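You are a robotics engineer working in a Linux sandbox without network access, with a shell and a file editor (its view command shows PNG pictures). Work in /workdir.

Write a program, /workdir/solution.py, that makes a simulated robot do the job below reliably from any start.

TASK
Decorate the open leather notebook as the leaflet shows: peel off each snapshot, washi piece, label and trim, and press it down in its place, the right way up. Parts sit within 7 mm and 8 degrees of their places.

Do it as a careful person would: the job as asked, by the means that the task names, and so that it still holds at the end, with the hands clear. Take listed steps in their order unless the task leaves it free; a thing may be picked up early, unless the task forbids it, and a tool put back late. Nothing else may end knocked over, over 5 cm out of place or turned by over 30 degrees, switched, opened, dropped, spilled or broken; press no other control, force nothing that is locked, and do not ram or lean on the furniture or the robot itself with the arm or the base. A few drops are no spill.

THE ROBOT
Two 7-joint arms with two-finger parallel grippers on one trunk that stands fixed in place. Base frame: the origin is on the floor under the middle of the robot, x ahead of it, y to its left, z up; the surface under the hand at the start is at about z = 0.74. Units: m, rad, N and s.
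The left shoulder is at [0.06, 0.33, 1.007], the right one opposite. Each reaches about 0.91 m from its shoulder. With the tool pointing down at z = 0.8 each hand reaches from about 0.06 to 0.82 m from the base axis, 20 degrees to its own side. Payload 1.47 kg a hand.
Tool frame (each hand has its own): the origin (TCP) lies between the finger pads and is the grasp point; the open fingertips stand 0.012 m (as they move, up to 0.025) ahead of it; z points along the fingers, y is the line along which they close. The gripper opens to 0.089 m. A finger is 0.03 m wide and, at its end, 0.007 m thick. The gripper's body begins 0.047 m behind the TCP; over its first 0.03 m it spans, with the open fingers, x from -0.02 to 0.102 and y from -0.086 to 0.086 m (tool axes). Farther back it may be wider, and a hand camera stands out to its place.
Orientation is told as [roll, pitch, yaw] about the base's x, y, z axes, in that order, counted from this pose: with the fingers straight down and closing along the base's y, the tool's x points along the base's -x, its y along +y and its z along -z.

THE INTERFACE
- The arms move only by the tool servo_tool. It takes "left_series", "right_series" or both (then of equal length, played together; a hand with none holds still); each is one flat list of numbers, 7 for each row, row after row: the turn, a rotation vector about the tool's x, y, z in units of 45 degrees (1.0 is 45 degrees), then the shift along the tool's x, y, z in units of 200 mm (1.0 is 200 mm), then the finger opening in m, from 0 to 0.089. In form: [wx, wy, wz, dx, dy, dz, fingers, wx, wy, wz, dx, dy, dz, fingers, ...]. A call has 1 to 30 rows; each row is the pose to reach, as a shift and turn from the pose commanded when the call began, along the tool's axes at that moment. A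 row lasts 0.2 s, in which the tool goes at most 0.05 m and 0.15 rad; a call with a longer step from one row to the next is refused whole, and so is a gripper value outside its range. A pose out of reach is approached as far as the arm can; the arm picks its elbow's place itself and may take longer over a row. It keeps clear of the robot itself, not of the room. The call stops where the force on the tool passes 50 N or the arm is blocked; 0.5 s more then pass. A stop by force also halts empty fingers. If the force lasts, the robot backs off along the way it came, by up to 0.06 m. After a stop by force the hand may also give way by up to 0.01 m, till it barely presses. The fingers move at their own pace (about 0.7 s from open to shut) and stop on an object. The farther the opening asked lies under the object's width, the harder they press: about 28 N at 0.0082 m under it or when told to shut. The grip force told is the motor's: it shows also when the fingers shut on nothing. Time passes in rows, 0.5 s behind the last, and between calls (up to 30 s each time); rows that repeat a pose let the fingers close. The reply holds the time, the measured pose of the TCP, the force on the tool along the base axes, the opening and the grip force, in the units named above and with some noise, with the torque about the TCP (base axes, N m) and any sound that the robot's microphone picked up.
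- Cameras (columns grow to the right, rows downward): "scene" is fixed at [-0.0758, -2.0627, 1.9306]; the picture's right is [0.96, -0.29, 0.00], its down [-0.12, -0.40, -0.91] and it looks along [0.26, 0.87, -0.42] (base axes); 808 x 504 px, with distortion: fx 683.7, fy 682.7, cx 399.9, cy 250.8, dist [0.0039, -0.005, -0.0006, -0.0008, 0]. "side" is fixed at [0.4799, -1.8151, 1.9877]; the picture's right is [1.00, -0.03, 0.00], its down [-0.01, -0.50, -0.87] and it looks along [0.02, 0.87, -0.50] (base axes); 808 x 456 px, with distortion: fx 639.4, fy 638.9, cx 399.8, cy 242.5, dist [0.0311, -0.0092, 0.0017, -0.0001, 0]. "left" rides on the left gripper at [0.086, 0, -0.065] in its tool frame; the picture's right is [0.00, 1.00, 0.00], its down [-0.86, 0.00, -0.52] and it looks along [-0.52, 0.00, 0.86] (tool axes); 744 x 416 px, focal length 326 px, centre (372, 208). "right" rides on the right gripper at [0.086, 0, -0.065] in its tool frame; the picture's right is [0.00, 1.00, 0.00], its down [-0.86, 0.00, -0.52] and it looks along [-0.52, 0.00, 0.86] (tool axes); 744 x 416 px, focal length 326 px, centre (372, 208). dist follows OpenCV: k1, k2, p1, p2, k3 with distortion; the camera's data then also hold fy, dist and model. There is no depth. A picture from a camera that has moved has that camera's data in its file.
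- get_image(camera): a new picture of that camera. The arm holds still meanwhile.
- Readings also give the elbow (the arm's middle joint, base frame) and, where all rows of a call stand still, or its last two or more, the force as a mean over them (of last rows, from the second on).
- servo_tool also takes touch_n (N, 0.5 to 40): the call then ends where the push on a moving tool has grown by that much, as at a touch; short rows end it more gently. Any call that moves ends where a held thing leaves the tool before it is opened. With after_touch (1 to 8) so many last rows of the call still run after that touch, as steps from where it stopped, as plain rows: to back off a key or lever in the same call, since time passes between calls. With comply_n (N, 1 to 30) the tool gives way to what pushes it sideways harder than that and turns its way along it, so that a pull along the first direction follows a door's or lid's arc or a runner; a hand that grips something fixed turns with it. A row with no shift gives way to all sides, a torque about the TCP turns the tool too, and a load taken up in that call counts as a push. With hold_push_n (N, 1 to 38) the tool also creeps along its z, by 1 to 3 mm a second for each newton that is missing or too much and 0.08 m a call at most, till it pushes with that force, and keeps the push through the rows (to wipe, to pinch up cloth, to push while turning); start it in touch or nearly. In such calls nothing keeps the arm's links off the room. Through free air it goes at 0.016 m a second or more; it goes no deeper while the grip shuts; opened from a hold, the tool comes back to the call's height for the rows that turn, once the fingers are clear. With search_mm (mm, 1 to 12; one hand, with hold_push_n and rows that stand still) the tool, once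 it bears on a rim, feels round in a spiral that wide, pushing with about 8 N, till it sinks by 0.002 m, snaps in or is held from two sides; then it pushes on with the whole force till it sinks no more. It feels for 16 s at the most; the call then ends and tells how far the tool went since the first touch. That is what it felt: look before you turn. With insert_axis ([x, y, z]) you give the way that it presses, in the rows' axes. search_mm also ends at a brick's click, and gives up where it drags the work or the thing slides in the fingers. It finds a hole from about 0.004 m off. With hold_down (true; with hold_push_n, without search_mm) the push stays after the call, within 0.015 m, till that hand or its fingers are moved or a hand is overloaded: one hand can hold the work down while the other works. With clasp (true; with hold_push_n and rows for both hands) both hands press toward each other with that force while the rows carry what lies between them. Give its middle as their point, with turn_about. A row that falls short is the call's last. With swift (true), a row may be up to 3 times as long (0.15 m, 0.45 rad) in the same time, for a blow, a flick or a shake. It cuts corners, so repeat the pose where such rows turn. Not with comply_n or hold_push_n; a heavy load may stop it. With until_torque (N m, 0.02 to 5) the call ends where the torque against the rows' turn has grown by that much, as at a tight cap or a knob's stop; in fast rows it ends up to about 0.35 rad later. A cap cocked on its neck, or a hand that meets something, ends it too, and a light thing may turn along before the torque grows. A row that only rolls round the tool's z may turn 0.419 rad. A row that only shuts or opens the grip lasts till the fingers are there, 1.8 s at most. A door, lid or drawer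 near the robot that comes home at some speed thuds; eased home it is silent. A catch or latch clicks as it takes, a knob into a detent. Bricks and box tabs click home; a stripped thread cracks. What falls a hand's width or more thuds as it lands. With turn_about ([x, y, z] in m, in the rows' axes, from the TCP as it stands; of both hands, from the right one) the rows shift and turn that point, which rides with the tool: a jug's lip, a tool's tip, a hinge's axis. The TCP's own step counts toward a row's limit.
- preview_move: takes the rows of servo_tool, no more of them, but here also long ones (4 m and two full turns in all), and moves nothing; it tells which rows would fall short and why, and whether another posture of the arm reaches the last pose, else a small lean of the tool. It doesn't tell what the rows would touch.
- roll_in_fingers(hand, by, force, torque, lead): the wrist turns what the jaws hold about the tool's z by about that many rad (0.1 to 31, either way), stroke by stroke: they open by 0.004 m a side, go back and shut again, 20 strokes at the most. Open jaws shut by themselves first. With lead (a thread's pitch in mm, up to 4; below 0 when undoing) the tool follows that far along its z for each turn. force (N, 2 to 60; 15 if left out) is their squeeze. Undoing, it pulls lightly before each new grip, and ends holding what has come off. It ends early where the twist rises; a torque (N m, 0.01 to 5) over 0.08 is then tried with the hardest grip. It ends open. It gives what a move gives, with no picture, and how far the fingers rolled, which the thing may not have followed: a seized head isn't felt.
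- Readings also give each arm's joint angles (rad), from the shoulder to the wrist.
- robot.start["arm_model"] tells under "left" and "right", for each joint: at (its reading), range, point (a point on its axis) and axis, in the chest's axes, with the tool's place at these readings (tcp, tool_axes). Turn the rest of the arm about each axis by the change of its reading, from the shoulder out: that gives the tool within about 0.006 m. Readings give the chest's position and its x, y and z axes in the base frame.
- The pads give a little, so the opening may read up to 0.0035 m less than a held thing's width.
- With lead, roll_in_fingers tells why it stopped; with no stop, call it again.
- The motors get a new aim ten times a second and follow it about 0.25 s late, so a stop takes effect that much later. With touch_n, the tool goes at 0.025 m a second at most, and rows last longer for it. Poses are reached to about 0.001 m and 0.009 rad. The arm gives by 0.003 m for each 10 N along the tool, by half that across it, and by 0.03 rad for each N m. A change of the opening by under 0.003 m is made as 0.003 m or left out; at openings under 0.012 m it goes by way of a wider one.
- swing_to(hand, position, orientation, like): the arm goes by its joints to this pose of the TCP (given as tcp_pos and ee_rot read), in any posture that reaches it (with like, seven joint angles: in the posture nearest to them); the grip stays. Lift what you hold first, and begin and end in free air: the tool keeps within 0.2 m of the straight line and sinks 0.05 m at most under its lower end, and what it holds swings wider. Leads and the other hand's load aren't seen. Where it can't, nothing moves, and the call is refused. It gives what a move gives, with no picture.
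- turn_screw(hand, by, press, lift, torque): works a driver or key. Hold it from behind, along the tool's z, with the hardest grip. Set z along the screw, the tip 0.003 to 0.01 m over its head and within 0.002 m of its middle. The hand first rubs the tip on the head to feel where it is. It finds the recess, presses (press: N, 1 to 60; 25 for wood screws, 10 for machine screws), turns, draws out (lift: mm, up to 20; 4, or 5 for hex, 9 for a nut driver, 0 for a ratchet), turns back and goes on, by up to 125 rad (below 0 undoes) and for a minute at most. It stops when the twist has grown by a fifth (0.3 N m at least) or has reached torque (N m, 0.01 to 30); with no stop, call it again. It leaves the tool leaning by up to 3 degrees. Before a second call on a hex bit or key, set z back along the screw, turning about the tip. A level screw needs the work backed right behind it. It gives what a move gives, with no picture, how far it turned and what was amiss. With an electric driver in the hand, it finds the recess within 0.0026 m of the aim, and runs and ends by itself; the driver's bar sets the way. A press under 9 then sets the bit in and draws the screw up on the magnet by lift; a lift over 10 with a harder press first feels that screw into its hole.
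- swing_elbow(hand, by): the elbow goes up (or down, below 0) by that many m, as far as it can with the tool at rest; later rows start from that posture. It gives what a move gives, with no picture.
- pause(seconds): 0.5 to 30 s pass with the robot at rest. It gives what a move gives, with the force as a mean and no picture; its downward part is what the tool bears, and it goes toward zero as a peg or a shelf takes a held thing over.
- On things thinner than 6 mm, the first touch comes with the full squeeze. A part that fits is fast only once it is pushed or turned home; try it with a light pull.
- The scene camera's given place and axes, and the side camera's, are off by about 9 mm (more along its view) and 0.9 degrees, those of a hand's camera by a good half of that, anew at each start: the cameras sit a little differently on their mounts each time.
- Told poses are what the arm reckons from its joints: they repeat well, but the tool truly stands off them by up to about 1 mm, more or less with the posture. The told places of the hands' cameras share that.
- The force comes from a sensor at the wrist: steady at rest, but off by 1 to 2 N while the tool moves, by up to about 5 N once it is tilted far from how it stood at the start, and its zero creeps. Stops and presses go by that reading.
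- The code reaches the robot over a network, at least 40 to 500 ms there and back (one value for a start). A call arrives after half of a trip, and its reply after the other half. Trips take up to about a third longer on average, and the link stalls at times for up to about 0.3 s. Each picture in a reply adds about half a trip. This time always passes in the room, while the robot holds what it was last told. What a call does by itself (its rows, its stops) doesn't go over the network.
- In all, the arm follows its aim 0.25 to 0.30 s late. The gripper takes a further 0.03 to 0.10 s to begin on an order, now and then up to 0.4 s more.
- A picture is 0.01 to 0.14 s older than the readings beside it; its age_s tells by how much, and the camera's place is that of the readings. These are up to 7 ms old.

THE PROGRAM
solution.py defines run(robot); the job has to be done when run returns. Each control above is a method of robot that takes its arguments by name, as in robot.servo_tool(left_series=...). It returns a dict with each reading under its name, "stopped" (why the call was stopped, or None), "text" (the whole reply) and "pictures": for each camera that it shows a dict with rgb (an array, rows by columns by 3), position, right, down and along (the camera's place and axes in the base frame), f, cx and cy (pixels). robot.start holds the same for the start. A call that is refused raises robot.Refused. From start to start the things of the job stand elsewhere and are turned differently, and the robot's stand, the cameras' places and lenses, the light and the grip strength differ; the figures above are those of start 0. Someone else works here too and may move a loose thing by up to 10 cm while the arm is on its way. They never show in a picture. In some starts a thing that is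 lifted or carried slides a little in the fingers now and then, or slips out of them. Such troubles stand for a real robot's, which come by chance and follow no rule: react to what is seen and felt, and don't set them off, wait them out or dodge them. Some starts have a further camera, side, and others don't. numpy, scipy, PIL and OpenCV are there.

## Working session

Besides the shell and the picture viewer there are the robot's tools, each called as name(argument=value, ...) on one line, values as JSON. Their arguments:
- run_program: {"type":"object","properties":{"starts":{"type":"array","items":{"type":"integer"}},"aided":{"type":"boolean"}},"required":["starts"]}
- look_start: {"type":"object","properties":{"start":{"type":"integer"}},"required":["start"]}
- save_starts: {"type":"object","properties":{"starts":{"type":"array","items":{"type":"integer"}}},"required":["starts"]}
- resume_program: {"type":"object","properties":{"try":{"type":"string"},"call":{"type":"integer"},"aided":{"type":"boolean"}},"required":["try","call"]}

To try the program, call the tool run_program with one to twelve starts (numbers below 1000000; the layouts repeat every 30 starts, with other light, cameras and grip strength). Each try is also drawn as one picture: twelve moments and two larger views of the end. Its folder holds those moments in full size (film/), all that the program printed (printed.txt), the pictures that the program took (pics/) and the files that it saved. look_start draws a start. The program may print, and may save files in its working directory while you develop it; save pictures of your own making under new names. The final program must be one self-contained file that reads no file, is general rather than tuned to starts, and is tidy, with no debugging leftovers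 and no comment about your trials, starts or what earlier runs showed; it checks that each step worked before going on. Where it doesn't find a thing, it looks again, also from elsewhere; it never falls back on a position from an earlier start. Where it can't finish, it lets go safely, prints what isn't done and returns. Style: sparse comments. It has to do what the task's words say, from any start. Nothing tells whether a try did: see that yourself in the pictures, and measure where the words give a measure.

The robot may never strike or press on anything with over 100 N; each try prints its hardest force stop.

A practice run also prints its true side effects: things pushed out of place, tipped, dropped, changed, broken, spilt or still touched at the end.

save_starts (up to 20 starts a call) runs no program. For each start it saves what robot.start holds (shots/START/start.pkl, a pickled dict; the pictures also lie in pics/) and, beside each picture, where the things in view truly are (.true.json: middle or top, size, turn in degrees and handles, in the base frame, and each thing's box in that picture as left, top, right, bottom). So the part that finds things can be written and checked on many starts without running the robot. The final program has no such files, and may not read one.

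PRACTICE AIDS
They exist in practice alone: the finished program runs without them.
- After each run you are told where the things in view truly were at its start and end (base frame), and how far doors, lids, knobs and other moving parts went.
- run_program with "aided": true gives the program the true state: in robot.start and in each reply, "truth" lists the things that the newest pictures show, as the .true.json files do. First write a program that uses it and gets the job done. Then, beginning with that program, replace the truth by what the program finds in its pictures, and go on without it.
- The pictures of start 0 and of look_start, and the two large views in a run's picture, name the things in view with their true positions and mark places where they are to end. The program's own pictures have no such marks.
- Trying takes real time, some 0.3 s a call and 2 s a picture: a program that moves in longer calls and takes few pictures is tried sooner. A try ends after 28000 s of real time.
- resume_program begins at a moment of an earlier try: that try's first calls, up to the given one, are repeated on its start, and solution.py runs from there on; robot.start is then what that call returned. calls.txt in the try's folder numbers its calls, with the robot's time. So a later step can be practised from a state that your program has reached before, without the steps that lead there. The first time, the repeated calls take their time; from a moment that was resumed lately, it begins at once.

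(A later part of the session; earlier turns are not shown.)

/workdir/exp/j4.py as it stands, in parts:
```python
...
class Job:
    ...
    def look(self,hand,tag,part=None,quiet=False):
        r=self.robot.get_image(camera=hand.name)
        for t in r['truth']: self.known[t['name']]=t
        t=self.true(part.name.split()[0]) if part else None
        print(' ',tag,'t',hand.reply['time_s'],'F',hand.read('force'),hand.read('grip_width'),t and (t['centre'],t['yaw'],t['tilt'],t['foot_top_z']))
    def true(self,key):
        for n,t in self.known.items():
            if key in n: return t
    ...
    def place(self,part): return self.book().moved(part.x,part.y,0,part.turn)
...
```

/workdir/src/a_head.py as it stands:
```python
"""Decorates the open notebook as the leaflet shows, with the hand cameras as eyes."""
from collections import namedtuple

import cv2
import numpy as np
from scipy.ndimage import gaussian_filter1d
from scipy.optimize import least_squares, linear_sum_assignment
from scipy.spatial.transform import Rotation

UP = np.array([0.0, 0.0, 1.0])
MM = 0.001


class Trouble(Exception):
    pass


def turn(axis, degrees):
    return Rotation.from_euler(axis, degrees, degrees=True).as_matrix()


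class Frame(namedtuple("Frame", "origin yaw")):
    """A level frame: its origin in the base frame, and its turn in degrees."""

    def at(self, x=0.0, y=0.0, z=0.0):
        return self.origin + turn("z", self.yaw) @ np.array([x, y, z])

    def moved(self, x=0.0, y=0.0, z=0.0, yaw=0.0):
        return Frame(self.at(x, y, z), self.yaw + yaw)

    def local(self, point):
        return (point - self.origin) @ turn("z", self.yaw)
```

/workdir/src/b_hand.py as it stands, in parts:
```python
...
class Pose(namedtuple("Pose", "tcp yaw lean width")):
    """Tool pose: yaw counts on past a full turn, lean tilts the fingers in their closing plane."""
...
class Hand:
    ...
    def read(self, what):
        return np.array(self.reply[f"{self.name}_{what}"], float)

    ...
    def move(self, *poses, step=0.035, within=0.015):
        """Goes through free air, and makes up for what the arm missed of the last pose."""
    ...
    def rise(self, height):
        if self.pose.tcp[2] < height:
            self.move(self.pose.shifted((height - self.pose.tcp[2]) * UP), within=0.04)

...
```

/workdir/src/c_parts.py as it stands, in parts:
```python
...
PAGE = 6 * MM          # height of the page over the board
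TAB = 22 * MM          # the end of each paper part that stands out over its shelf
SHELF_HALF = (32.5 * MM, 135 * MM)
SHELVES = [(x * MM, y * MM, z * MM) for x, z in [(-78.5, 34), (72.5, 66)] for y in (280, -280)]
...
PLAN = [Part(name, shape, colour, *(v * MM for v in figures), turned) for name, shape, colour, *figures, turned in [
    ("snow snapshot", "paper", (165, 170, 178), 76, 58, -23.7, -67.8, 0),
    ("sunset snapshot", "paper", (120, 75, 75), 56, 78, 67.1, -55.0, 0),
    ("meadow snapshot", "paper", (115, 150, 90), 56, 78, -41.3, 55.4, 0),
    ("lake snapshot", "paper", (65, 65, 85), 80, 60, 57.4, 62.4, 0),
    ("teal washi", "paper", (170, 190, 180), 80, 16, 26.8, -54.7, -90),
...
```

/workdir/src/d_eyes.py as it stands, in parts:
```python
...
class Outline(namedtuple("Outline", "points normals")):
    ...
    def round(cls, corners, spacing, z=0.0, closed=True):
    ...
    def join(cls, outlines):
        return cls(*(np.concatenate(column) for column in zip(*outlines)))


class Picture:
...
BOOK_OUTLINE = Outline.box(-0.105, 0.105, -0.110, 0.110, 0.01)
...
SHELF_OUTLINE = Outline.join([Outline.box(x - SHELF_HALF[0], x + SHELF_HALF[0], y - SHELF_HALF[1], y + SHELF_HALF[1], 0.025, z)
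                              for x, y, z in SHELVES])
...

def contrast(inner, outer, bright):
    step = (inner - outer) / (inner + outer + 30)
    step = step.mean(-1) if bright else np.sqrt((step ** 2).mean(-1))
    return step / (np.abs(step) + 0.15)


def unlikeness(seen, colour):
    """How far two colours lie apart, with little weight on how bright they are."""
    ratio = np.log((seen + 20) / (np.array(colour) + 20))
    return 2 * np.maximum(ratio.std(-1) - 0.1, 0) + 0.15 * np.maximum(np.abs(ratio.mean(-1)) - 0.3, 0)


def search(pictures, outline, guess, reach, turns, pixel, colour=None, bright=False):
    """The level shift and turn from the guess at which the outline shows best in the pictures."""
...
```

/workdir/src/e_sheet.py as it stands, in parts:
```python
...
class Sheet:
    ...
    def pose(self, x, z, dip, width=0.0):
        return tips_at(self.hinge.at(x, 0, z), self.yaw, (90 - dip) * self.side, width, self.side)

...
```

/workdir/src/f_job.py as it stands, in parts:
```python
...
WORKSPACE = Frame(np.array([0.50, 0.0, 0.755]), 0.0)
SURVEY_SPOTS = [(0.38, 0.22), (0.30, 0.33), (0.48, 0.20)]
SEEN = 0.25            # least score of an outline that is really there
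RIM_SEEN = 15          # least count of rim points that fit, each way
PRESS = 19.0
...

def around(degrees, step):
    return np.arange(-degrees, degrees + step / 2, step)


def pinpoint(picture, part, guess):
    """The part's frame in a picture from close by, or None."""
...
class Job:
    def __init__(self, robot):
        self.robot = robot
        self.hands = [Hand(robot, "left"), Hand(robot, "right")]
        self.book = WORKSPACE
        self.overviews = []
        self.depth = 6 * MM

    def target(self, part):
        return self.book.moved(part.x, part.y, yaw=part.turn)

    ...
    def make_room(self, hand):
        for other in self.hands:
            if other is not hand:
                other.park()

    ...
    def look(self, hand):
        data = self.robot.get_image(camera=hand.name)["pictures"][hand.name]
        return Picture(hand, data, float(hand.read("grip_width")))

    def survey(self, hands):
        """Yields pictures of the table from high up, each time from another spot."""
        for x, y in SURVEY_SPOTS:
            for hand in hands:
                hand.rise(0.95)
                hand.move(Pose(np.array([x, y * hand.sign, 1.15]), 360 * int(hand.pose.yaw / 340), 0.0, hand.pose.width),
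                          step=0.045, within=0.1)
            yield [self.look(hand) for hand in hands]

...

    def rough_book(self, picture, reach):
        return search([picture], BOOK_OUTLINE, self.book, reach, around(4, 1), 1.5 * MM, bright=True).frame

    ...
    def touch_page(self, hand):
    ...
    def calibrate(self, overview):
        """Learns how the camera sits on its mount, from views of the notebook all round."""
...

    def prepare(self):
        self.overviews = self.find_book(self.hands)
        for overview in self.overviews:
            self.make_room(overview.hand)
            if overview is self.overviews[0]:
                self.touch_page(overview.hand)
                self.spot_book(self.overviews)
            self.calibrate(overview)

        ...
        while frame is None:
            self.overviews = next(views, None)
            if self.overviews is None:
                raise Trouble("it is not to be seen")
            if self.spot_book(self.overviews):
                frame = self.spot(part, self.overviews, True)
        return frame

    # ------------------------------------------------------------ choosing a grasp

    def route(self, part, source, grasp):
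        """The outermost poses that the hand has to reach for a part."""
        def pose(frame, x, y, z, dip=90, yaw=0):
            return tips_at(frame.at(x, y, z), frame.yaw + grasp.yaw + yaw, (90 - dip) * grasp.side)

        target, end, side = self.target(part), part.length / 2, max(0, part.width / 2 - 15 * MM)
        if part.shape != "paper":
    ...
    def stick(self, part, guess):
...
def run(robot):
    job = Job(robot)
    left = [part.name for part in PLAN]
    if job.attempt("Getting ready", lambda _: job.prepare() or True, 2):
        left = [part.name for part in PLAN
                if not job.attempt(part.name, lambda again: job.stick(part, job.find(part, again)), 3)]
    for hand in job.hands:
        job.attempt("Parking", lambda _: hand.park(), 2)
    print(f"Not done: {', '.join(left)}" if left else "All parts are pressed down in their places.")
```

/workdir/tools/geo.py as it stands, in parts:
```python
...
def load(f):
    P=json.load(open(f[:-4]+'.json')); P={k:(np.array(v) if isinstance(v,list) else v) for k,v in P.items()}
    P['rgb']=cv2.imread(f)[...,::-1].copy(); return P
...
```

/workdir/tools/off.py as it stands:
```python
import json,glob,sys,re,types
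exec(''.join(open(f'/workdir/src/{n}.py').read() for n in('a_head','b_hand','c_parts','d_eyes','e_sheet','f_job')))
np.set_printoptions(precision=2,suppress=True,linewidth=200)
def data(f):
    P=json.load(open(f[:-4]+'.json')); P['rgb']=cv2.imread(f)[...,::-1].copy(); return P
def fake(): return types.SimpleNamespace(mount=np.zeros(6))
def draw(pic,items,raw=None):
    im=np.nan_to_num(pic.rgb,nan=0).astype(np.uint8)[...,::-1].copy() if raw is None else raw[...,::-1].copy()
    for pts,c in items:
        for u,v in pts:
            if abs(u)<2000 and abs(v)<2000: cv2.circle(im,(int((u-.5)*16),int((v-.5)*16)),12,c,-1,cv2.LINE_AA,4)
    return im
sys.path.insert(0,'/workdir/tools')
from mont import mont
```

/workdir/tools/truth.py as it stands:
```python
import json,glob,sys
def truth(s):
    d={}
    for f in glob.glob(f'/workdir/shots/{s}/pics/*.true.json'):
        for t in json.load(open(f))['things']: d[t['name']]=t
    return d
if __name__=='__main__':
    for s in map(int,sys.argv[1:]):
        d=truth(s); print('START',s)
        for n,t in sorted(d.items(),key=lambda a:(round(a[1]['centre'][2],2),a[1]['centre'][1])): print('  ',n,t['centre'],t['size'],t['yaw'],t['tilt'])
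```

```bash
cd /workdir; cat >> src/d_eyes.py <<'E'


def shelf_items(pictures, shelf):
    """What lies on a white shelf: the middle of its front end, how far back it reaches, its width and its colour."""
    pixel = 1.5 * MM
    picture = min(pictures, key=lambda p: np.linalg.norm(p.told[0] - shelf.origin))
    plan = picture.plan(shelf, (round(SHELF_HALF[0] / pixel), round(SHELF_HALF[1] / pixel) - 2), pixel)
    plan = (plan / np.nan_to_num(plan, nan=1).max(0).clip(1))[3:-3]
    covered = plan.min(-1) < 0.8
    runs, count = label(covered.sum(0) > 3)
    for columns in (np.flatnonzero(runs == k + 1) for k in range(count)):
        back = np.percentile(np.nonzero(covered[:, columns])[0], 95) + 4
        yield (shelf.moved(-SHELF_HALF[0], (columns.mean() - len(runs) // 2) * pixel), back * pixel, len(columns) * pixel,
               230 * plan[:, columns][covered[:, columns]].mean(0))


def sort_out(pictures, book, parts):
    """The frames of those parts that lie on the shelves."""
    board = search(pictures, SHELF_OUTLINE, book, 0.12, around(21, 1.5), 4 * MM, bright=True).frame
    board = search(pictures, SHELF_OUTLINE, board, 6 * MM, around(1, 0.25), 1.5 * MM, bright=True).frame
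    items = [item for shelf in SHELVES for item in shelf_items(pictures, board.moved(*shelf))]
    costs = np.zeros((len(parts), len(items)))
    for i, part in enumerate(parts):
        for j, (_, back, width, colour) in enumerate(items):
            costs[i, j] = (abs(back - part.length + overhang(part)) / 0.04 + abs(width - part.width) / 0.03 +
                           unlikeness(colour, part.colour, slack=0))
    return {parts[i]: items[j][0].moved(parts[i].length / 2 - overhang(parts[i]))
            for i, j in zip(*linear_sum_assignment(costs.clip(max=1.0))) if costs[i, j] < 1.0}
E
python3 - <<'E'
s=open('/workdir/src/d_eyes.py').read()
s=s.replace('def unlikeness(seen, colour):','def unlikeness(seen, colour, slack=0.1):').replace('''    return 2 * np.maximum(ratio.std(-1) - 0.1, 0) + 0.15 * np.maximum(np.abs(ratio.mean(-1)) - 0.3, 0)''','''    return 2 * np.maximum(ratio.std(-1) - slack, 0) + 0.15 * np.maximum(np.abs(ratio.mean(-1)) - 3 * slack, 0)''')
s=s.replace('''def contrast(''','''def around(degrees, step):
    return np.arange(-degrees, degrees + step / 2, step)


def contrast(''')
open('/workdir/src/d_eyes.py','w').write(s)
s=open('/workdir/src/a_head.py').read()
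s=s.replace('import gaussian_filter1d','import gaussian_filter1d, label'); open('/workdir/src/a_head.py','w').write(s)
s=open('/workdir/src/c_parts.py').read()
s=s.replace('TAB = 22 * MM          # the end of each paper part that stands out over its shelf\n','')
s+='''

def overhang(part):
    """How far a part stands out over the front of its shelf."""
    return 22 * MM if part.shape == "paper" else 4 * MM
'''
open('/workdir/src/c_parts.py','w').write(s)
s=open('/workdir/src/f_job.py').read()
s=s.replace('''def around(degrees, step):
    return np.arange(-degrees, degrees + step / 2, step)


''','')
open('/workdir/src/f_job.py','w').write(s)
E
cat > /tmp/t6.py <<'E'
exec(open('/workdir/tools/off.py').read())
import time,pickle
from truth import truth
NS={39:(.59,.15),51:(.44,-.05),35:(.54,-.05),43:(.44,.1)}
M=pickle.load(open('/workdir/tools/mounts3.pkl','rb'))
for s,N in NS.items():
    fs=[f for f in sorted(glob.glob(f'/workdir/runs/054_start{s}/pics/*.png')) if '000_' not in f]
    T=truth(s%30); pics=[]
    for n in('left','right'):
        h=fake(); h.mount=M[s,n]; pics.append(Picture(h,data([f for f in fs if n in f][0]),.089))
    book=Frame(np.array([*N,.753]),0.); t=time.time(); R=sort_out(pics,book,PLAN); print(s,time.time()-t)
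    items=[i for sh in SHELVES for i in shelf_items(pics,book.moved(*sh))]; print(len(items))
    for part in PLAN:
        tt=[v for k,v in T.items() if part.name.split()[0] in k][0]
        f=Frame(np.array([*tt['centre'][:2],tt['foot_top_z'][0]]),0); r=R.get(part)
        it=min(items,key=lambda i:np.linalg.norm(i[0].origin-f.origin))
        cost=[abs(it[1]-q.length+overhang(q))/.04+abs(it[2]-q.width)/.03+unlikeness(it[3],q.colour,0) for q in PLAN]; own=cost[PLAN.index(part)]; cost[PLAN.index(part)]=9
        print('  ',part.name,r and (f.local(r.origin)*1e3).round(1),round(it[1]*1e3-(part.length-overhang(part))*1e3),round((it[2]-part.width)*1e3),it[3].round(0),round(own,2),PLAN[np.argmin(cost)].name,round(min(cost),2))
E
python3 -W ignore /tmp/t6.py
```

```text
39 0.7473568916320801
14
   snow snapshot [ 2.6 -0.5  0. ] 0 1 [137. 143. 152.] 0.06 lake snapshot 0.37
   sunset snapshot None 0 -36 [149. 103.  92.] 1.32 pink label 1.26
   meadow snapshot [-1.7  1.4  0. ] -1 2 [131. 153. 153.] 0.48 sunset snapshot 0.63
   lake snapshot [-2.6  0.7  0. ] -26 0 [ 93. 122. 144.] 0.92 snow snapshot 0.93
   teal washi [-2.4  0.2  0. ] -1 -1 [174. 176. 177.] 0.13 beige washi 0.48
   beige washi [-2.9 -0.3  0. ] -2 1 [195. 177. 136.] 0.21 teal washi 0.39
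   blue washi [0.9 0.2 0. ] 0 2 [ 77.  84. 125.] 0.32 teal washi 0.5
   red washi [0.4 0.4 0. ] 0 1 [209. 132. 122.] 0.17 beige washi 0.29
   pink label [1.3 0.4 0. ] 2 -3 [216. 148. 169.] 0.2 purple heart 1.03
   yellow label [-5.3  0.4  0. ] 0 1 [217. 181.  93.] 0.38 pink label 0.72
   wax seal [-2.1  1.8  0. ] -2 2 [147.  62.  63.] 0.32 purple heart 0.82
   gold star [-3.2  0.8  0. ] -3 0 [192. 163.  85.] 0.43 wax seal 0.86
   purple heart [2.  0.9 0. ] 2 1 [157. 114. 174.] 0.21 pink label 0.74
   mint button [ 2.1 -0.4  0. ] 2 1 [121. 180. 163.] 0.22 purple heart 0.76
51 0.7219583988189697
22
   snow snapshot [ 0. -1.  0.] 0 1 [132. 143. 156.] 0.1 lake snapshot 0.34
   sunset snapshot [ 0. -1.  0.] 0 2 [129.  92.  87.] 0.16 meadow snapshot 0.52
   meadow snapshot [ 0.  -1.2  0. ] 0 0 [132. 155. 154.] 0.42 sunset snapshot 0.57
   lake snapshot [ 0.  -0.5  0. ] 0 2 [ 72.  84. 107.] 0.19 snow snapshot 0.52
   teal washi [-1.  -1.2  0. ] -1 -1 [180. 183. 182.] 0.12 beige washi 0.47
   beige washi [-1. -1.  0.] 0 1 [196. 179. 143.] 0.2 teal washi 0.31
   blue washi [-1. -2.  0.] 0 3 [ 96. 103. 139.] 0.47 teal washi 0.46
   red washi [-1.   0.5  0. ] -1 1 [208. 133. 131.] 0.24 beige washi 0.33
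   pink label [-2.  -0.8  0. ] 1 0 [213. 148. 171.] 0.07 purple heart 0.9
   yellow label [-2.  3.  0.] 3 13 [192. 160.  97.] 0.98 gold star 0.87
   wax seal [ 0.5 -0.2  0. ] 0 2 [169. 111. 115.] 0.66 purple heart 0.56
   gold star [-0.  1.  0.] -1 -1 [208. 176. 107.] 0.57 wax seal 0.76
   purple heart [-0.5 -1.2  0. ] 1 1 [155. 123. 185.] 0.22 pink label 0.8
   mint button [-1.  -1.8  0. ] 1 2 [117. 178. 169.] 0.25 purple heart 0.71
35 0.7220382690429688
13
   snow snapshot [0.  0.5 0. ] 0 1 [137. 148. 158.] 0.08 lake snapshot 0.37
   sunset snapshot [0. 2. 0.] 0 2 [141. 102.  95.] 0.18 meadow snapshot 0.5
   meadow snapshot [0. 1. 0.] -1 2 [141. 162. 158.] 0.46 sunset snapshot 0.62
   lake snapshot [0.  1.8 0. ] -2 0 [ 77.  90. 113.] 0.2 snow snapshot 0.39
   teal washi [-1.   0.3  0. ] -2 -1 [181. 182. 181.] 0.17 beige washi 0.51
   beige washi [-1.   0.5  0. ] -2 1 [201. 183. 141.] 0.22 teal washi 0.38
   blue washi [-1.   1.8  0. ] -1 2 [ 79.  86. 118.] 0.39 teal washi 0.46
   red washi [-1.  2.  0.] 0 1 [195. 125. 118.] 0.19 beige washi 0.3
   pink label [-2.   0.7  0. ] 0 0 [212. 152. 173.] 0.06 purple heart 0.88
   yellow label [-2.   1.5  0. ] 0 1 [220. 185.  92.] 0.36 gold star 0.73
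   wax seal None 0 110 [169. 150. 137.] 4.48 sunset snapshot 2.53
   gold star None -1 108 [169. 150. 137.] 4.47 sunset snapshot 2.53
   purple heart [-0.5  3.3  0. ] 2 7 [145. 117. 162.] 0.49 pink label 0.94
   mint button [-1.   0.5  0. ] 2 4 [110. 167. 156.] 0.31 purple heart 0.66
43 0.7671945095062256
15
   snow snapshot [1.3 2.2 0. ] 0 1 [138. 144. 149.] 0.05 lake snapshot 0.4
   sunset snapshot [0.8 2.2 0. ] 0 2 [148. 104.  93.] 0.18 meadow snapshot 0.51
   meadow snapshot [-0.8  1.2  0. ] 0 2 [132. 150. 140.] 0.4 sunset snapshot 0.57
   lake snapshot [-1.3  1.3  0. ] -2 2 [ 73.  83. 101.] 0.22 snow snapshot 0.41
   teal washi [-1.7  0.6  0. ] 0 1 [169. 177. 171.] 0.08 beige washi 0.43
   beige washi [-1.9  0.1  0. ] 0 1 [201. 181. 136.] 0.13 teal washi 0.35
   blue washi [-0.1  2.1  0. ] 0 2 [ 94.  99. 131.] 0.44 teal washi 0.39
   red washi [-0.3  1.6  0. ] 0 1 [213. 141. 134.] 0.25 beige washi 0.29
   pink label [-0.3  1.7  0. ] 2 1 [203. 139. 151.] 0.2 purple heart 0.91
   yellow label [-3.7  1.7  0. ] 1 1 [220. 173.  80.] 0.27 gold star 0.65
   wax seal [-0.8  2.3  0. ] -2 2 [157.  68.  67.] 0.32 purple heart 0.82
   gold star [-1.6  2.1  0. ] -1 -1 [202. 171.  87.] 0.42 yellow label 0.75
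   purple heart [0.8 2.1 0. ] 0 -2 [163. 130. 177.] 0.29 pink label 0.64
   mint button None 45 29 [170. 192. 183.] 2.49 snow snapshot 0.54
```

```bash
cd /workdir; python3 - <<'E'
s=open('/workdir/src/d_eyes.py').read()
i=s.index('def shelf_items'); j=s.index('def sort_out')
s=s[:i]+'''def shelf_items(pictures, shelf):
    """What lies on a white shelf: the middle of its front end, how far back it reaches, its width and its colour."""
    pixel, margin = 1.5 * MM, 3
    picture = min(pictures, key=lambda p: np.linalg.norm(p.told[0] - shelf.origin))
    plan = picture.plan(shelf, (round(SHELF_HALF[0] / pixel), round(SHELF_HALF[1] / pixel) - 2), pixel)[margin:] + 10
    # Towards the back, each part ends in a sharp step up to white; a shadow fades out.
    steps = (plan[3:] / plan[:-3]).max(-1) > 1.18
    runs, count = label(median_filter(steps.any(0), 3))
    for columns in (np.flatnonzero(runs == k + 1) for k in range(count)):
        back = int(np.percentile([np.flatnonzero(np.r_[True, column])[-1] for column in steps.T[columns]], 70))
        middle = plan[:, columns[len(columns) // 4:len(columns) - len(columns) // 4]]
        colour = 240 * middle[:max(back - 2, 1)].mean((0, 1)) / np.nan_to_num(middle, nan=1).max(0).mean(0) - 10
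        yield (shelf.moved(-SHELF_HALF[0], (columns.mean() - len(runs) // 2) * pixel),
               (back + margin - 1) * pixel, len(columns) * pixel, np.nan_to_num(colour))


'''+s[j:]
open('/workdir/src/d_eyes.py','w').write(s)
s=open('/workdir/src/a_head.py').read()
s=s.replace('gaussian_filter1d, label','gaussian_filter1d, label, median_filter'); open('/workdir/src/a_head.py','w').write(s)
E
python3 -W ignore /tmp/t6.py
```

```text
39 0.7707850933074951
14
   snow snapshot [ 2.6 -0.5  0. ] 0 1 [162. 168. 176.] 0.02 lake snapshot 0.41
   sunset snapshot None 0 -36 [157. 104.  90.] 1.35 pink label 1.31
   meadow snapshot [-1.7  1.4  0. ] -1 0 [139. 164. 166.] 0.45 sunset snapshot 0.61
   lake snapshot [-2.6  1.5  0. ] -34 -3 [121. 134. 147.] 1.14 snow snapshot 0.9
   teal washi [-2.4  0.2  0. ] -1 1 [183. 185. 186.] 0.12 beige washi 0.47
   beige washi [-2.9 -0.3  0. ] -1 1 [194. 172. 127.] 0.12 teal washi 0.4
   blue washi [0.9 0.2 0. ] 0 2 [ 68.  77. 125.] 0.23 teal washi 0.6
   red washi [ 0.4 -0.3  0. ] 0 1 [213. 129. 119.] 0.15 beige washi 0.32
   pink label [ 1.3 -0.4  0. ] 0 -2 [216. 141. 164.] 0.14 purple heart 0.94
   yellow label [-5.3  0.4  0. ] -1 0 [212. 165.  46.] 0.2 gold star 0.57
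   wax seal [-2.   1.1  0. ] -3 2 [145.  37.  39.] 0.29 gold star 1.05
   gold star [-3.2  0.8  0. ] -6 3 [205. 167.  64.] 0.35 yellow label 0.79
   purple heart [2.  0.9 0. ] 2 1 [161. 112. 181.] 0.16 pink label 0.77
   mint button [ 2.1 -0.4  0. ] 2 2 [116. 182. 165.] 0.23 purple heart 0.74
51 0.7470097541809082
14
   snow snapshot [ 0. -1.  0.] 0 1 [141. 151. 166.] 0.09 lake snapshot 0.35
   sunset snapshot [ 0.  -0.3  0. ] 0 0 [136.  93.  87.] 0.09 meadow snapshot 0.49
   meadow snapshot [ 0.  -1.2  0. ] 0 0 [138. 164. 165.] 0.43 sunset snapshot 0.6
   lake snapshot [ 0.  -0.5  0. ] 0 2 [ 60.  76. 101.] 0.25 snow snapshot 0.61
   teal washi [-1.  -0.5  0. ] 0 1 [189. 190. 190.] 0.11 beige washi 0.45
   beige washi [-1. -1.  0.] 0 1 [194. 176. 136.] 0.17 teal washi 0.34
   blue washi [-1.  -0.5  0. ] 0 1 [ 75.  84. 128.] 0.23 teal washi 0.49
   red washi [-1.  -0.3  0. ] 0 -1 [211. 129. 127.] 0.21 beige washi 0.35
   pink label [-2.  -0.8  0. ] 0 -3 [205. 130. 158.] 0.2 purple heart 0.97
   yellow label [-2.  0.  0.] 3 1 [186. 139.  40.] 0.29 gold star 0.63
   wax seal [ 0.5 -0.2  0. ] -2 2 [173. 104. 109.] 0.63 purple heart 0.56
   gold star [-0.  -0.5  0. ] -4 2 [217. 177.  87.] 0.45 yellow label 0.87
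   purple heart [-0.5 -1.2  0. ] 0 1 [152. 114. 187.] 0.14 pink label 0.85
   mint button [-1.  -1.8  0. ] 0 2 [108. 181. 171.] 0.14 purple heart 0.78
35 0.7105884552001953
14
   snow snapshot [0.  0.5 0. ] 0 1 [159. 168. 178.] 0.05 lake snapshot 0.39
   sunset snapshot [0. 2. 0.] 0 2 [153. 107.  98.] 0.17 meadow snapshot 0.51
   meadow snapshot [0. 1. 0.] -1 2 [151. 175. 172.] 0.48 sunset snapshot 0.63
   lake snapshot [0.  1.8 0. ] -1 0 [ 68.  85. 111.] 0.22 snow snapshot 0.5
   teal washi [-1.  1.  0.] -1 1 [189. 192. 191.] 0.12 beige washi 0.47
   beige washi [-1.   0.5  0. ] -1 1 [199. 178. 132.] 0.14 teal washi 0.39
   blue washi [-1.   1.8  0. ] 0 2 [ 65.  74. 114.] 0.26 teal washi 0.56
   red washi [-1.  2.  0.] 0 1 [199. 121. 114.] 0.16 beige washi 0.33
   pink label [-2.   1.5  0. ] 0 -2 [211. 144. 167.] 0.11 purple heart 0.93
   yellow label [-2.   1.5  0. ] 0 1 [215. 170.  49.] 0.21 gold star 0.53
   wax seal [0.5 1.3 0. ] -3 2 [135.  51.  53.] 0.31 purple heart 0.89
   gold star [0. 1. 0.] -6 2 [167. 134.  57.] 0.42 yellow label 0.85
   purple heart [-0.5  1.   0. ] 0 2 [136.  97. 162.] 0.19 pink label 0.91
   mint button [-1.  -0.3  0. ] 0 2 [100. 170. 157.] 0.14 purple heart 0.79
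43 0.7390706539154053
14
   snow snapshot [1.3 1.5 0. ] 0 1 [156. 161. 166.] 0.04 lake snapshot 0.42
   sunset snapshot [0.8 2.2 0. ] 0 2 [157. 106.  93.] 0.19 meadow snapshot 0.53
   meadow snapshot [-0.8  1.2  0. ] -1 2 [143. 162. 153.] 0.43 sunset snapshot 0.59
   lake snapshot [-1.3  1.3  0. ] -1 2 [ 65.  80. 100.] 0.23 snow snapshot 0.51
   teal washi [-1.7  0.6  0. ] 0 1 [180. 188. 182.] 0.08 beige washi 0.45
   beige washi [-1.9  0.1  0. ] 0 1 [200. 178. 129.] 0.1 teal washi 0.4
   blue washi [-0.1  1.3  0. ] 0 2 [ 85.  92. 129.] 0.37 teal washi 0.46
   red washi [-0.3  1.6  0. ] 0 1 [216. 137. 129.] 0.2 beige washi 0.3
   pink label [-0.3  0.9  0. ] 2 0 [194. 119. 136.] 0.21 yellow label 0.9
   yellow label [-3.7  1.7  0. ] 0 1 [217. 160.  39.] 0.35 gold star 0.67
   wax seal [-0.8  1.5  0. ] -2 2 [160.  54.  55.] 0.17 gold star 0.92
   gold star [-1.6  2.8  0. ] -6 3 [216. 176.  69.] 0.36 yellow label 0.79
   purple heart [0.8 1.3 0. ] 0 1 [162. 127. 180.] 0.23 pink label 0.76
   mint button [0.6 1.5 0. ] 0 1 [149. 203. 194.] 0.26 purple heart 0.74
```

```bash
cd /workdir; python3 - <<'E'
import re
s=open('/workdir/src/c_parts.py').read()
for k,c in dict(meadow=(135,160,130),lake=(65,72,92),blue=(70,78,125),yellow=(215,165,50),wax=(160,60,62),gold=(205,165,65),teal=(183,188,184),red=(210,125,115),pink=(215,145,168),sunset=(135,88,82),snow=(160,168,175),beige=(196,175,125),purple=(155,110,178),mint=(115,185,168)).items():
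    s=re.sub(r'(\("%s \w+", "\w+", )\([^)]*\)'%k,lambda m:m[1]+str(c),s)
open('/workdir/src/c_parts.py','w').write(s)
s=open('/workdir/src/f_job.py').read()
i=s.index('    def survey('); j=s.index('    def rough_book')
s=s[:i]+'''    def overlook(self, hands, x, y, spread):
        """Pictures from high up, with the hands to both sides of a spot."""
        for hand in hands:
            spot = np.array([x, y + spread * hand.sign, self.book.origin[2] + 0.39])
            hand.rise(self.book.origin[2] + 0.2)
            hand.move(Pose(spot, 360 * int(hand.pose.yaw / 340), 0.0, hand.pose.width), step=0.045, within=0.1)
        return [self.look(hand) for hand in hands]

    def spot_book(self, pictures):
        guess = Frame(np.r_[WORKSPACE.origin[:2], self.book.origin[2]], 0.0)
        match = search(pictures, BOOK_OUTLINE, guess, (0.22, 0.32), around(36, 3), 3 * MM, bright=True)
        if match.score > BOOK_SEEN:
            self.book = match.frame
        return match.score > BOOK_SEEN

    def find_book(self, hands):
        if not any(self.spot_book(self.overlook(hands, x, 0, spread)) for x, spread in SURVEY_SPOTS):
            raise Trouble("the notebook is not to be seen")

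    def view_shelves(self, count):
        self.find_book(self.hands)
        return self.overlook(self.hands, *self.book.at(-0.10 - 0.03 * count)[:2], 0.25 + 0.03 * count)

'''+s[j:]
i=s.index('    def prepare('); j=s.index('    # ------------------------------------------------------------ choosing')
s=s[:i]+'''    def prepare(self, count):
        overviews = self.view_shelves(count)
        for overview in overviews:
            self.make_room(overview.hand)
            if overview is overviews[0]:
                self.touch_page(overview.hand)
                self.spot_book(overviews)
            self.calibrate(overview)
        self.shelved = sort_out(overviews, self.book, PLAN)
        return True

    def find(self, part, count):
        """Roughly where the part lies: on a shelf, or else near its place."""
        if count or part not in self.shelved:
            overviews = self.view_shelves(count + 1)
            self.shelved = sort_out(overviews, self.book, PLAN[PLAN.index(part):])
        return self.shelved.get(part, self.target(part))

'''+s[j:]
s=s.replace('self.overviews = []','self.shelved = {}').replace('RIM_SEEN = 15 ','BOOK_SEEN = 0.42\nRIM_SEEN = 15 ')
s=s.replace('lambda _: job.prepare() or True','job.prepare').replace('lambda again: job.stick(part, job.find(part, again))','lambda count: job.stick(part, job.find(part, count))')
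open('/workdir/src/f_job.py','w').write(s)
E
cat > exp/dbg.py <<'E'


# ======== practice wrapper
import time as _time
np.set_printoptions(precision=1,suppress=True,linewidth=200)
KNOWN={}; CUR=[None,None]
class Spy:
    def __init__(self,robot): self.r=robot; self.start=robot.start; self.Refused=robot.Refused; self.t=0; self.n=0; self.note(robot.start)
    def note(self,r):
        for t in r.get('truth',None) or []: KNOWN[t['name']]=t
        if 'time_s' in r: self.t=r['time_s']
        return r
    def __getattr__(self,k):
        def call(**a):
            self.n+=1; r=self.note(getattr(self.r,k)(**a))
            if r.get('stopped') and 'as was asked' not in r['stopped']: print('    STOP',self.t,r['stopped'])
            snd=[l for l in r['text'].split('\n') if 'sound' in l or 'heard' in l]
            if snd: print('    SOUND',self.t,snd)
            return r
        return call
def _true(key):
    for n,t in KNOWN.items():
        if key in n: return t
def _book():
    t=_true('notebook'); return t and Frame(np.array([*t['centre'][:2],0.753]),t['yaw']+90)
def _part(part):
    t=_true(part.name.split()[0])
    return t and Frame(np.array([*t['centre'][:2],t['foot_top_z'][0]]),t['yaw']+(0 if 'washi' in part.name or 'label' in part.name else 90))
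def _diff(true,f): return '' if not true or not f else f'{true.local(f.origin)*1e3} {f.yaw-true.yaw:.1f}'
def _wrap(owner,name,after):
    old=getattr(owner,name) if owner else globals()[name]
    def new(*a,**k):
        r=old(*a,**k); after(r,*a,**k); return r
    setattr(owner,name,new) if owner else globals().__setitem__(name,new)
LAST=[]
def _s(r,*a,**k): LAST.append(r); del LAST[:-3]
_wrap(None,'search',_s)
FIT=[None]
def _f(r,*a,**k): FIT[0]=r
_wrap(None,'fit_pages',_f)
def _T(job): return f'[{job.robot.t:.0f}s #{job.robot.n}]'
_wrap(Job,'spot_book',lambda r,j,p: print(_T(j),'spot_book',r,round(LAST[-1].score,2),_diff(_book(),j.book)))
_wrap(Job,'calibrate',lambda r,j,p: print(_T(j),'calibrated',p.hand.name,p.hand.mount*1e3,FIT[0].score,j.book.origin*1e3,_diff(_book(),j.book)))
_wrap(None,'sort_out',lambda r,pics,b,parts: print('  shelved',len(r),'of',len(parts),'missing',[p.name for p in parts if p not in r],'max err',max([np.linalg.norm(_part(p).origin-f.origin)*1e3 for p,f in r.items() if _part(p)]+[0])))
_wrap(Job,'track_book',lambda r,j,p: print('   ',_T(j),'book',r,FIT[0].score,j.book.origin[:2]*1e3,round(j.book.yaw,1),'err',_diff(_book(),j.book)))
_wrap(Job,'choose',lambda r,j,p,s: (CUR.__setitem__(0,p),CUR.__setitem__(1,j),print(_T(j),p.name,r.hand.name,r[1:])))
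def _p(r,pic,part,guess):
    sc=LAST[-2 if r else -1].score; j=CUR[1]
    on=r and r.origin[2]<j.book.origin[2]+.02
    print('   ',_T(j),'pinpoint',round(sc,2),'from guess',_diff(guess,r),'err',_diff(_part(part),r),('TRUE OFF '+_diff(_book().moved(part.x,part.y,yaw=part.turn),_part(part))) if on and _book() else '')
_wrap(None,'pinpoint',_p)
_old_search=search
def search(pictures,outline,guess,reach,*a,**k):
    r=_old_search(pictures,outline,guess,reach,*a,**k)
    if np.ndim(reach)==0 and abs(reach-.014)<1e-6: print('    flat',round(r.score,2),_diff(guess,r.frame))
    return r
_play=Hand.play; FORCES=[]
def play(self,*p,**k):
    _play(self,*p,**k); FORCES.append(self.read('force').round(0))
Hand.play=play
def _forces(tag):
    def f(r,j,part,g,*a):
        print('   ',_T(j),tag,'w',g.hand.read('grip_width')*1e3,' '.join('%d,%d,%d'%tuple(x) for x in FORCES if np.abs(x).max()>2.5)); FORCES.clear()
    return f
for _n in('peel','lay','press','move_trim'): _wrap(Job,_n,_forces(_n))
_wrap(Hand,'wiggle',lambda r,h,d: print('    wiggle',d,h.read('force')))
_run=run
def run(robot):
    if 'ONLY' in globals(): 
        keep=[p for p in PLAN if p.name.split()[0] in ONLY]; PLAN[:]=keep
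    spy=Spy(robot); _run(spy); print('END',spy.t,spy.n,_time.process_time())
E
cat > tools/mk.sh <<'E'
#!/bin/bash
cd /workdir; cat src/a_head.py src/b_hand.py src/c_parts.py src/d_eyes.py src/e_sheet.py src/f_job.py > solution.py
if [ "$1" = dbg ]; then cat exp/dbg.py >> solution.py; [ -n "$2" ] && echo "ONLY='$2'.split()" >> solution.py; fi
python3 -m py_compile solution.py && python3 -m pyflakes solution.py 2>/dev/null; wc -l solution.py
E
chmod +x tools/mk.sh; tools/mk.sh dbg
```

```text
848 solution.py
```

run_program(starts=[39], aided=true)

```text
start 39: the program ran to its end; ended at 776 s after 446 calls; force stops 0; side effects: none; picture: runs/055_start39/film.png
truly, at the start (base frame, m): small lake snapshot middle [0.648, 0.447, 0.819], turned -90.0 degrees; small meadow snapshot middle [0.636, 0.342, 0.819], turned -90.0 degrees; small sunset snapshot middle [0.636, -0.042, 0.819], turned -90.0 degrees; small snow snapshot middle [0.646, -0.147, 0.819], turned -90.0 degrees; long beige washi piece middle [0.498, 0.365, 0.787], turned 0.0 degrees; long teal washi piece middle [0.498, 0.315, 0.787], turned 0.0 degrees; long red washi piece middle [0.498, -0.015, 0.787], turned 0.0 degrees; long blue washi piece middle [0.498, -0.065, 0.787], turned 0.0 degrees; yellow caption label middle [0.635, 0.532, 0.819], turned 0.0 degrees; pink caption label middle [0.635, -0.232, 0.819], turned 0.0 degrees; stick-on wax seal middle [0.487, 0.44, 0.79], turned -90.0 degrees; stick-on gold star middle [0.488, 0.51, 0.79], turned -90.0 degrees; stick-on purple heart middle [0.487, -0.14, 0.79], turned -90.0 degrees; stick-on mint button middle [0.487, -0.21, 0.79], turned -90.0 degrees; sticker project board middle [0.555, 0.15, 0.779], turned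 -90.0 degrees; open leather notebook middle [0.59, 0.15, 0.75], turned -90.0 degrees
truly, at the end (base frame, m): small lake snapshot middle [0.617, 0.21, 0.753], turned -90.0 degrees; small meadow snapshot middle [0.522, 0.204, 0.753], turned -91.0 degrees; small sunset snapshot middle [0.628, 0.091, 0.753], turned -90.0 degrees; small snow snapshot middle [0.537, 0.08, 0.753], turned -91.0 degrees; long beige washi piece middle [0.564, 0.206, 0.753], turned -91.0 degrees; long teal washi piece middle [0.587, 0.092, 0.753], turned -90.0 degrees; long red washi piece middle [0.491, 0.093, 0.753], turned -91.0 degrees; long blue washi piece middle [0.624, 0.165, 0.753], turned 0.0 degrees; yellow caption label middle [0.479, 0.217, 0.753], turned -90.0 degrees; pink caption label middle [0.469, 0.069, 0.753], turned -90.0 degrees; stick-on wax seal middle [0.474, 0.175, 0.755], turned -90.0 degrees; stick-on gold star middle [0.518, 0.129, 0.756], turned -91.0 degrees; stick-on purple heart middle [0.556, 0.129, 0.755], turned -88.0 degrees; stick-on mint button middle [0.468, 0.125, 0.756], turned -91.0 degrees
 err [0.4 0.8 0. ] 0.0 
    [672s #365] book True 74 [560.6 147.9] -0.3 err [ 0.6 -0.1  0. ] 0.7
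    [679s #371] book True 74 [560.4 148.3] -0.4 err [0.4 0.3 0. ] 0.6
    [679s #371] pinpoint 0.7 from guess [-0.5 -0.   0. ] 0.0 err [0.7 0.5 0. ] -0.4 TRUE OFF [-1.  -1.2  0. ] 1.0
    [679s #371] move_trim w 60.1 
    [683s #374] press w 0.0 -8,3,19
    [684s #376] book True 74 [560.7 148.1] -0.4 err [0.7 0.1 0. ] 0.6
    [684s #376] pinpoint 0.72 from guess [-0.5 -0.   0. ] 0.0 err [0.9 0.3 0. ] -0.4 TRUE OFF [-1.  -1.2  0. ] 1.0
[684s #377] gold star left (180, 0, 90, 90)
    [688s #379] pinpoint 0.57 from guess [1.5 0.  0. ] 0.5 err [-0.2  0.9  0. ] 0.5 
    [697s #386] book True 52 [560.1 148.1] -0.3 err [0.1 0.1 0. ] 0.7
    [704s #392] book True 50 [560.2 148.1] -0.3 err [0.2 0.1 0. ] 0.7
    [704s #392] pinpoint 0.49 from guess [0.5 0.5 0. ] -0.0 err [-0.8  0.1  0. ] 0.7 TRUE OFF [ 1.7 -0.1  0. ] 0.0
    [704s #392] move_trim w 59.5 
    [709s #395] press w 0.0 -5,1,15
    [710s #397] book True 48 [560.3 148.2] -0.3 err [0.3 0.2 0. ] 0.7
    [710s #397] pinpoint 0.5 from guess [0.5 0.  0. ] -0.5 err [-0.6 -0.2  0. ] 0.2 TRUE OFF [ 1.7 -0.1  0. ] 0.0
[715s #401] purple heart right (-180, 0, 90, 90)
    [719s #403] pinpoint 0.52 from guess [1.5 1.5 0. ] -2.0 err [0.6 0.9 0. ] -2.0 
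    [728s #410] book True 23 [560.4 147.8] -0.6 err [ 0.4 -0.2  0. ] 0.4
    [736s #416] book True 32 [560.6 147.9] -0.5 err [ 0.6 -0.1  0. ] 0.5
    [736s #416] pinpoint 0.52 from guess [0.5 1.  0. ] -0.5 err [0.5 0.4 0. ] -3.0 TRUE OFF [0.7 0.4 0. ] 3.0
    [736s #416] move_trim w 59.5 
    [744s #420] press w 0.0 -5,-4,13 -3,-3,15
    [746s #422] book True 33 [560.7 148.1] -0.6 err [0.7 0.1 0. ] 0.4
    [746s #422] pinpoint 0.52 from guess [1. 1. 0.] -2.0 err [1.2 0.6 0. ] -4.6 TRUE OFF [0.7 0.4 0. ] 3.0
[746s #423] mint button right (-180, 0, 90, 90)
    [749s #425] pinpoint 0.51 from guess [3. 2. 0.] 0.0 err [0.7 0.8 0. ] 0.0 
    [758s #432] book True 74 [561. 148.] -0.6 err [1. 0. 0.] 0.4
    [764s #438] book True 72 [561.4 148.1] -0.6 err [1.4 0.2 0. ] 0.4
    [764s #438] pinpoint 0.5 from guess [-1.5  0.5  0. ] 0.0 err [0.1 0.3 0. ] 0.4 TRUE OFF [ 0.  -0.3  0. ] 0.0
    [764s #438] move_trim w 59.5 
    [769s #441] press w 0.0 -6,-9,21
    [770s #443] book True 70 [561.8 148.6] -0.6 err [0.7 0.6 0. ] 0.4
    [770s #443] pinpoint 0.49 from guess [-2.   0.5  0. ] 0.0 err [-0.1  0.8  0. ] 0.4 TRUE OFF [-1.  -0.3  0. ] 0.0
Not done: pink label
END 776.4 446 18.46062615
```

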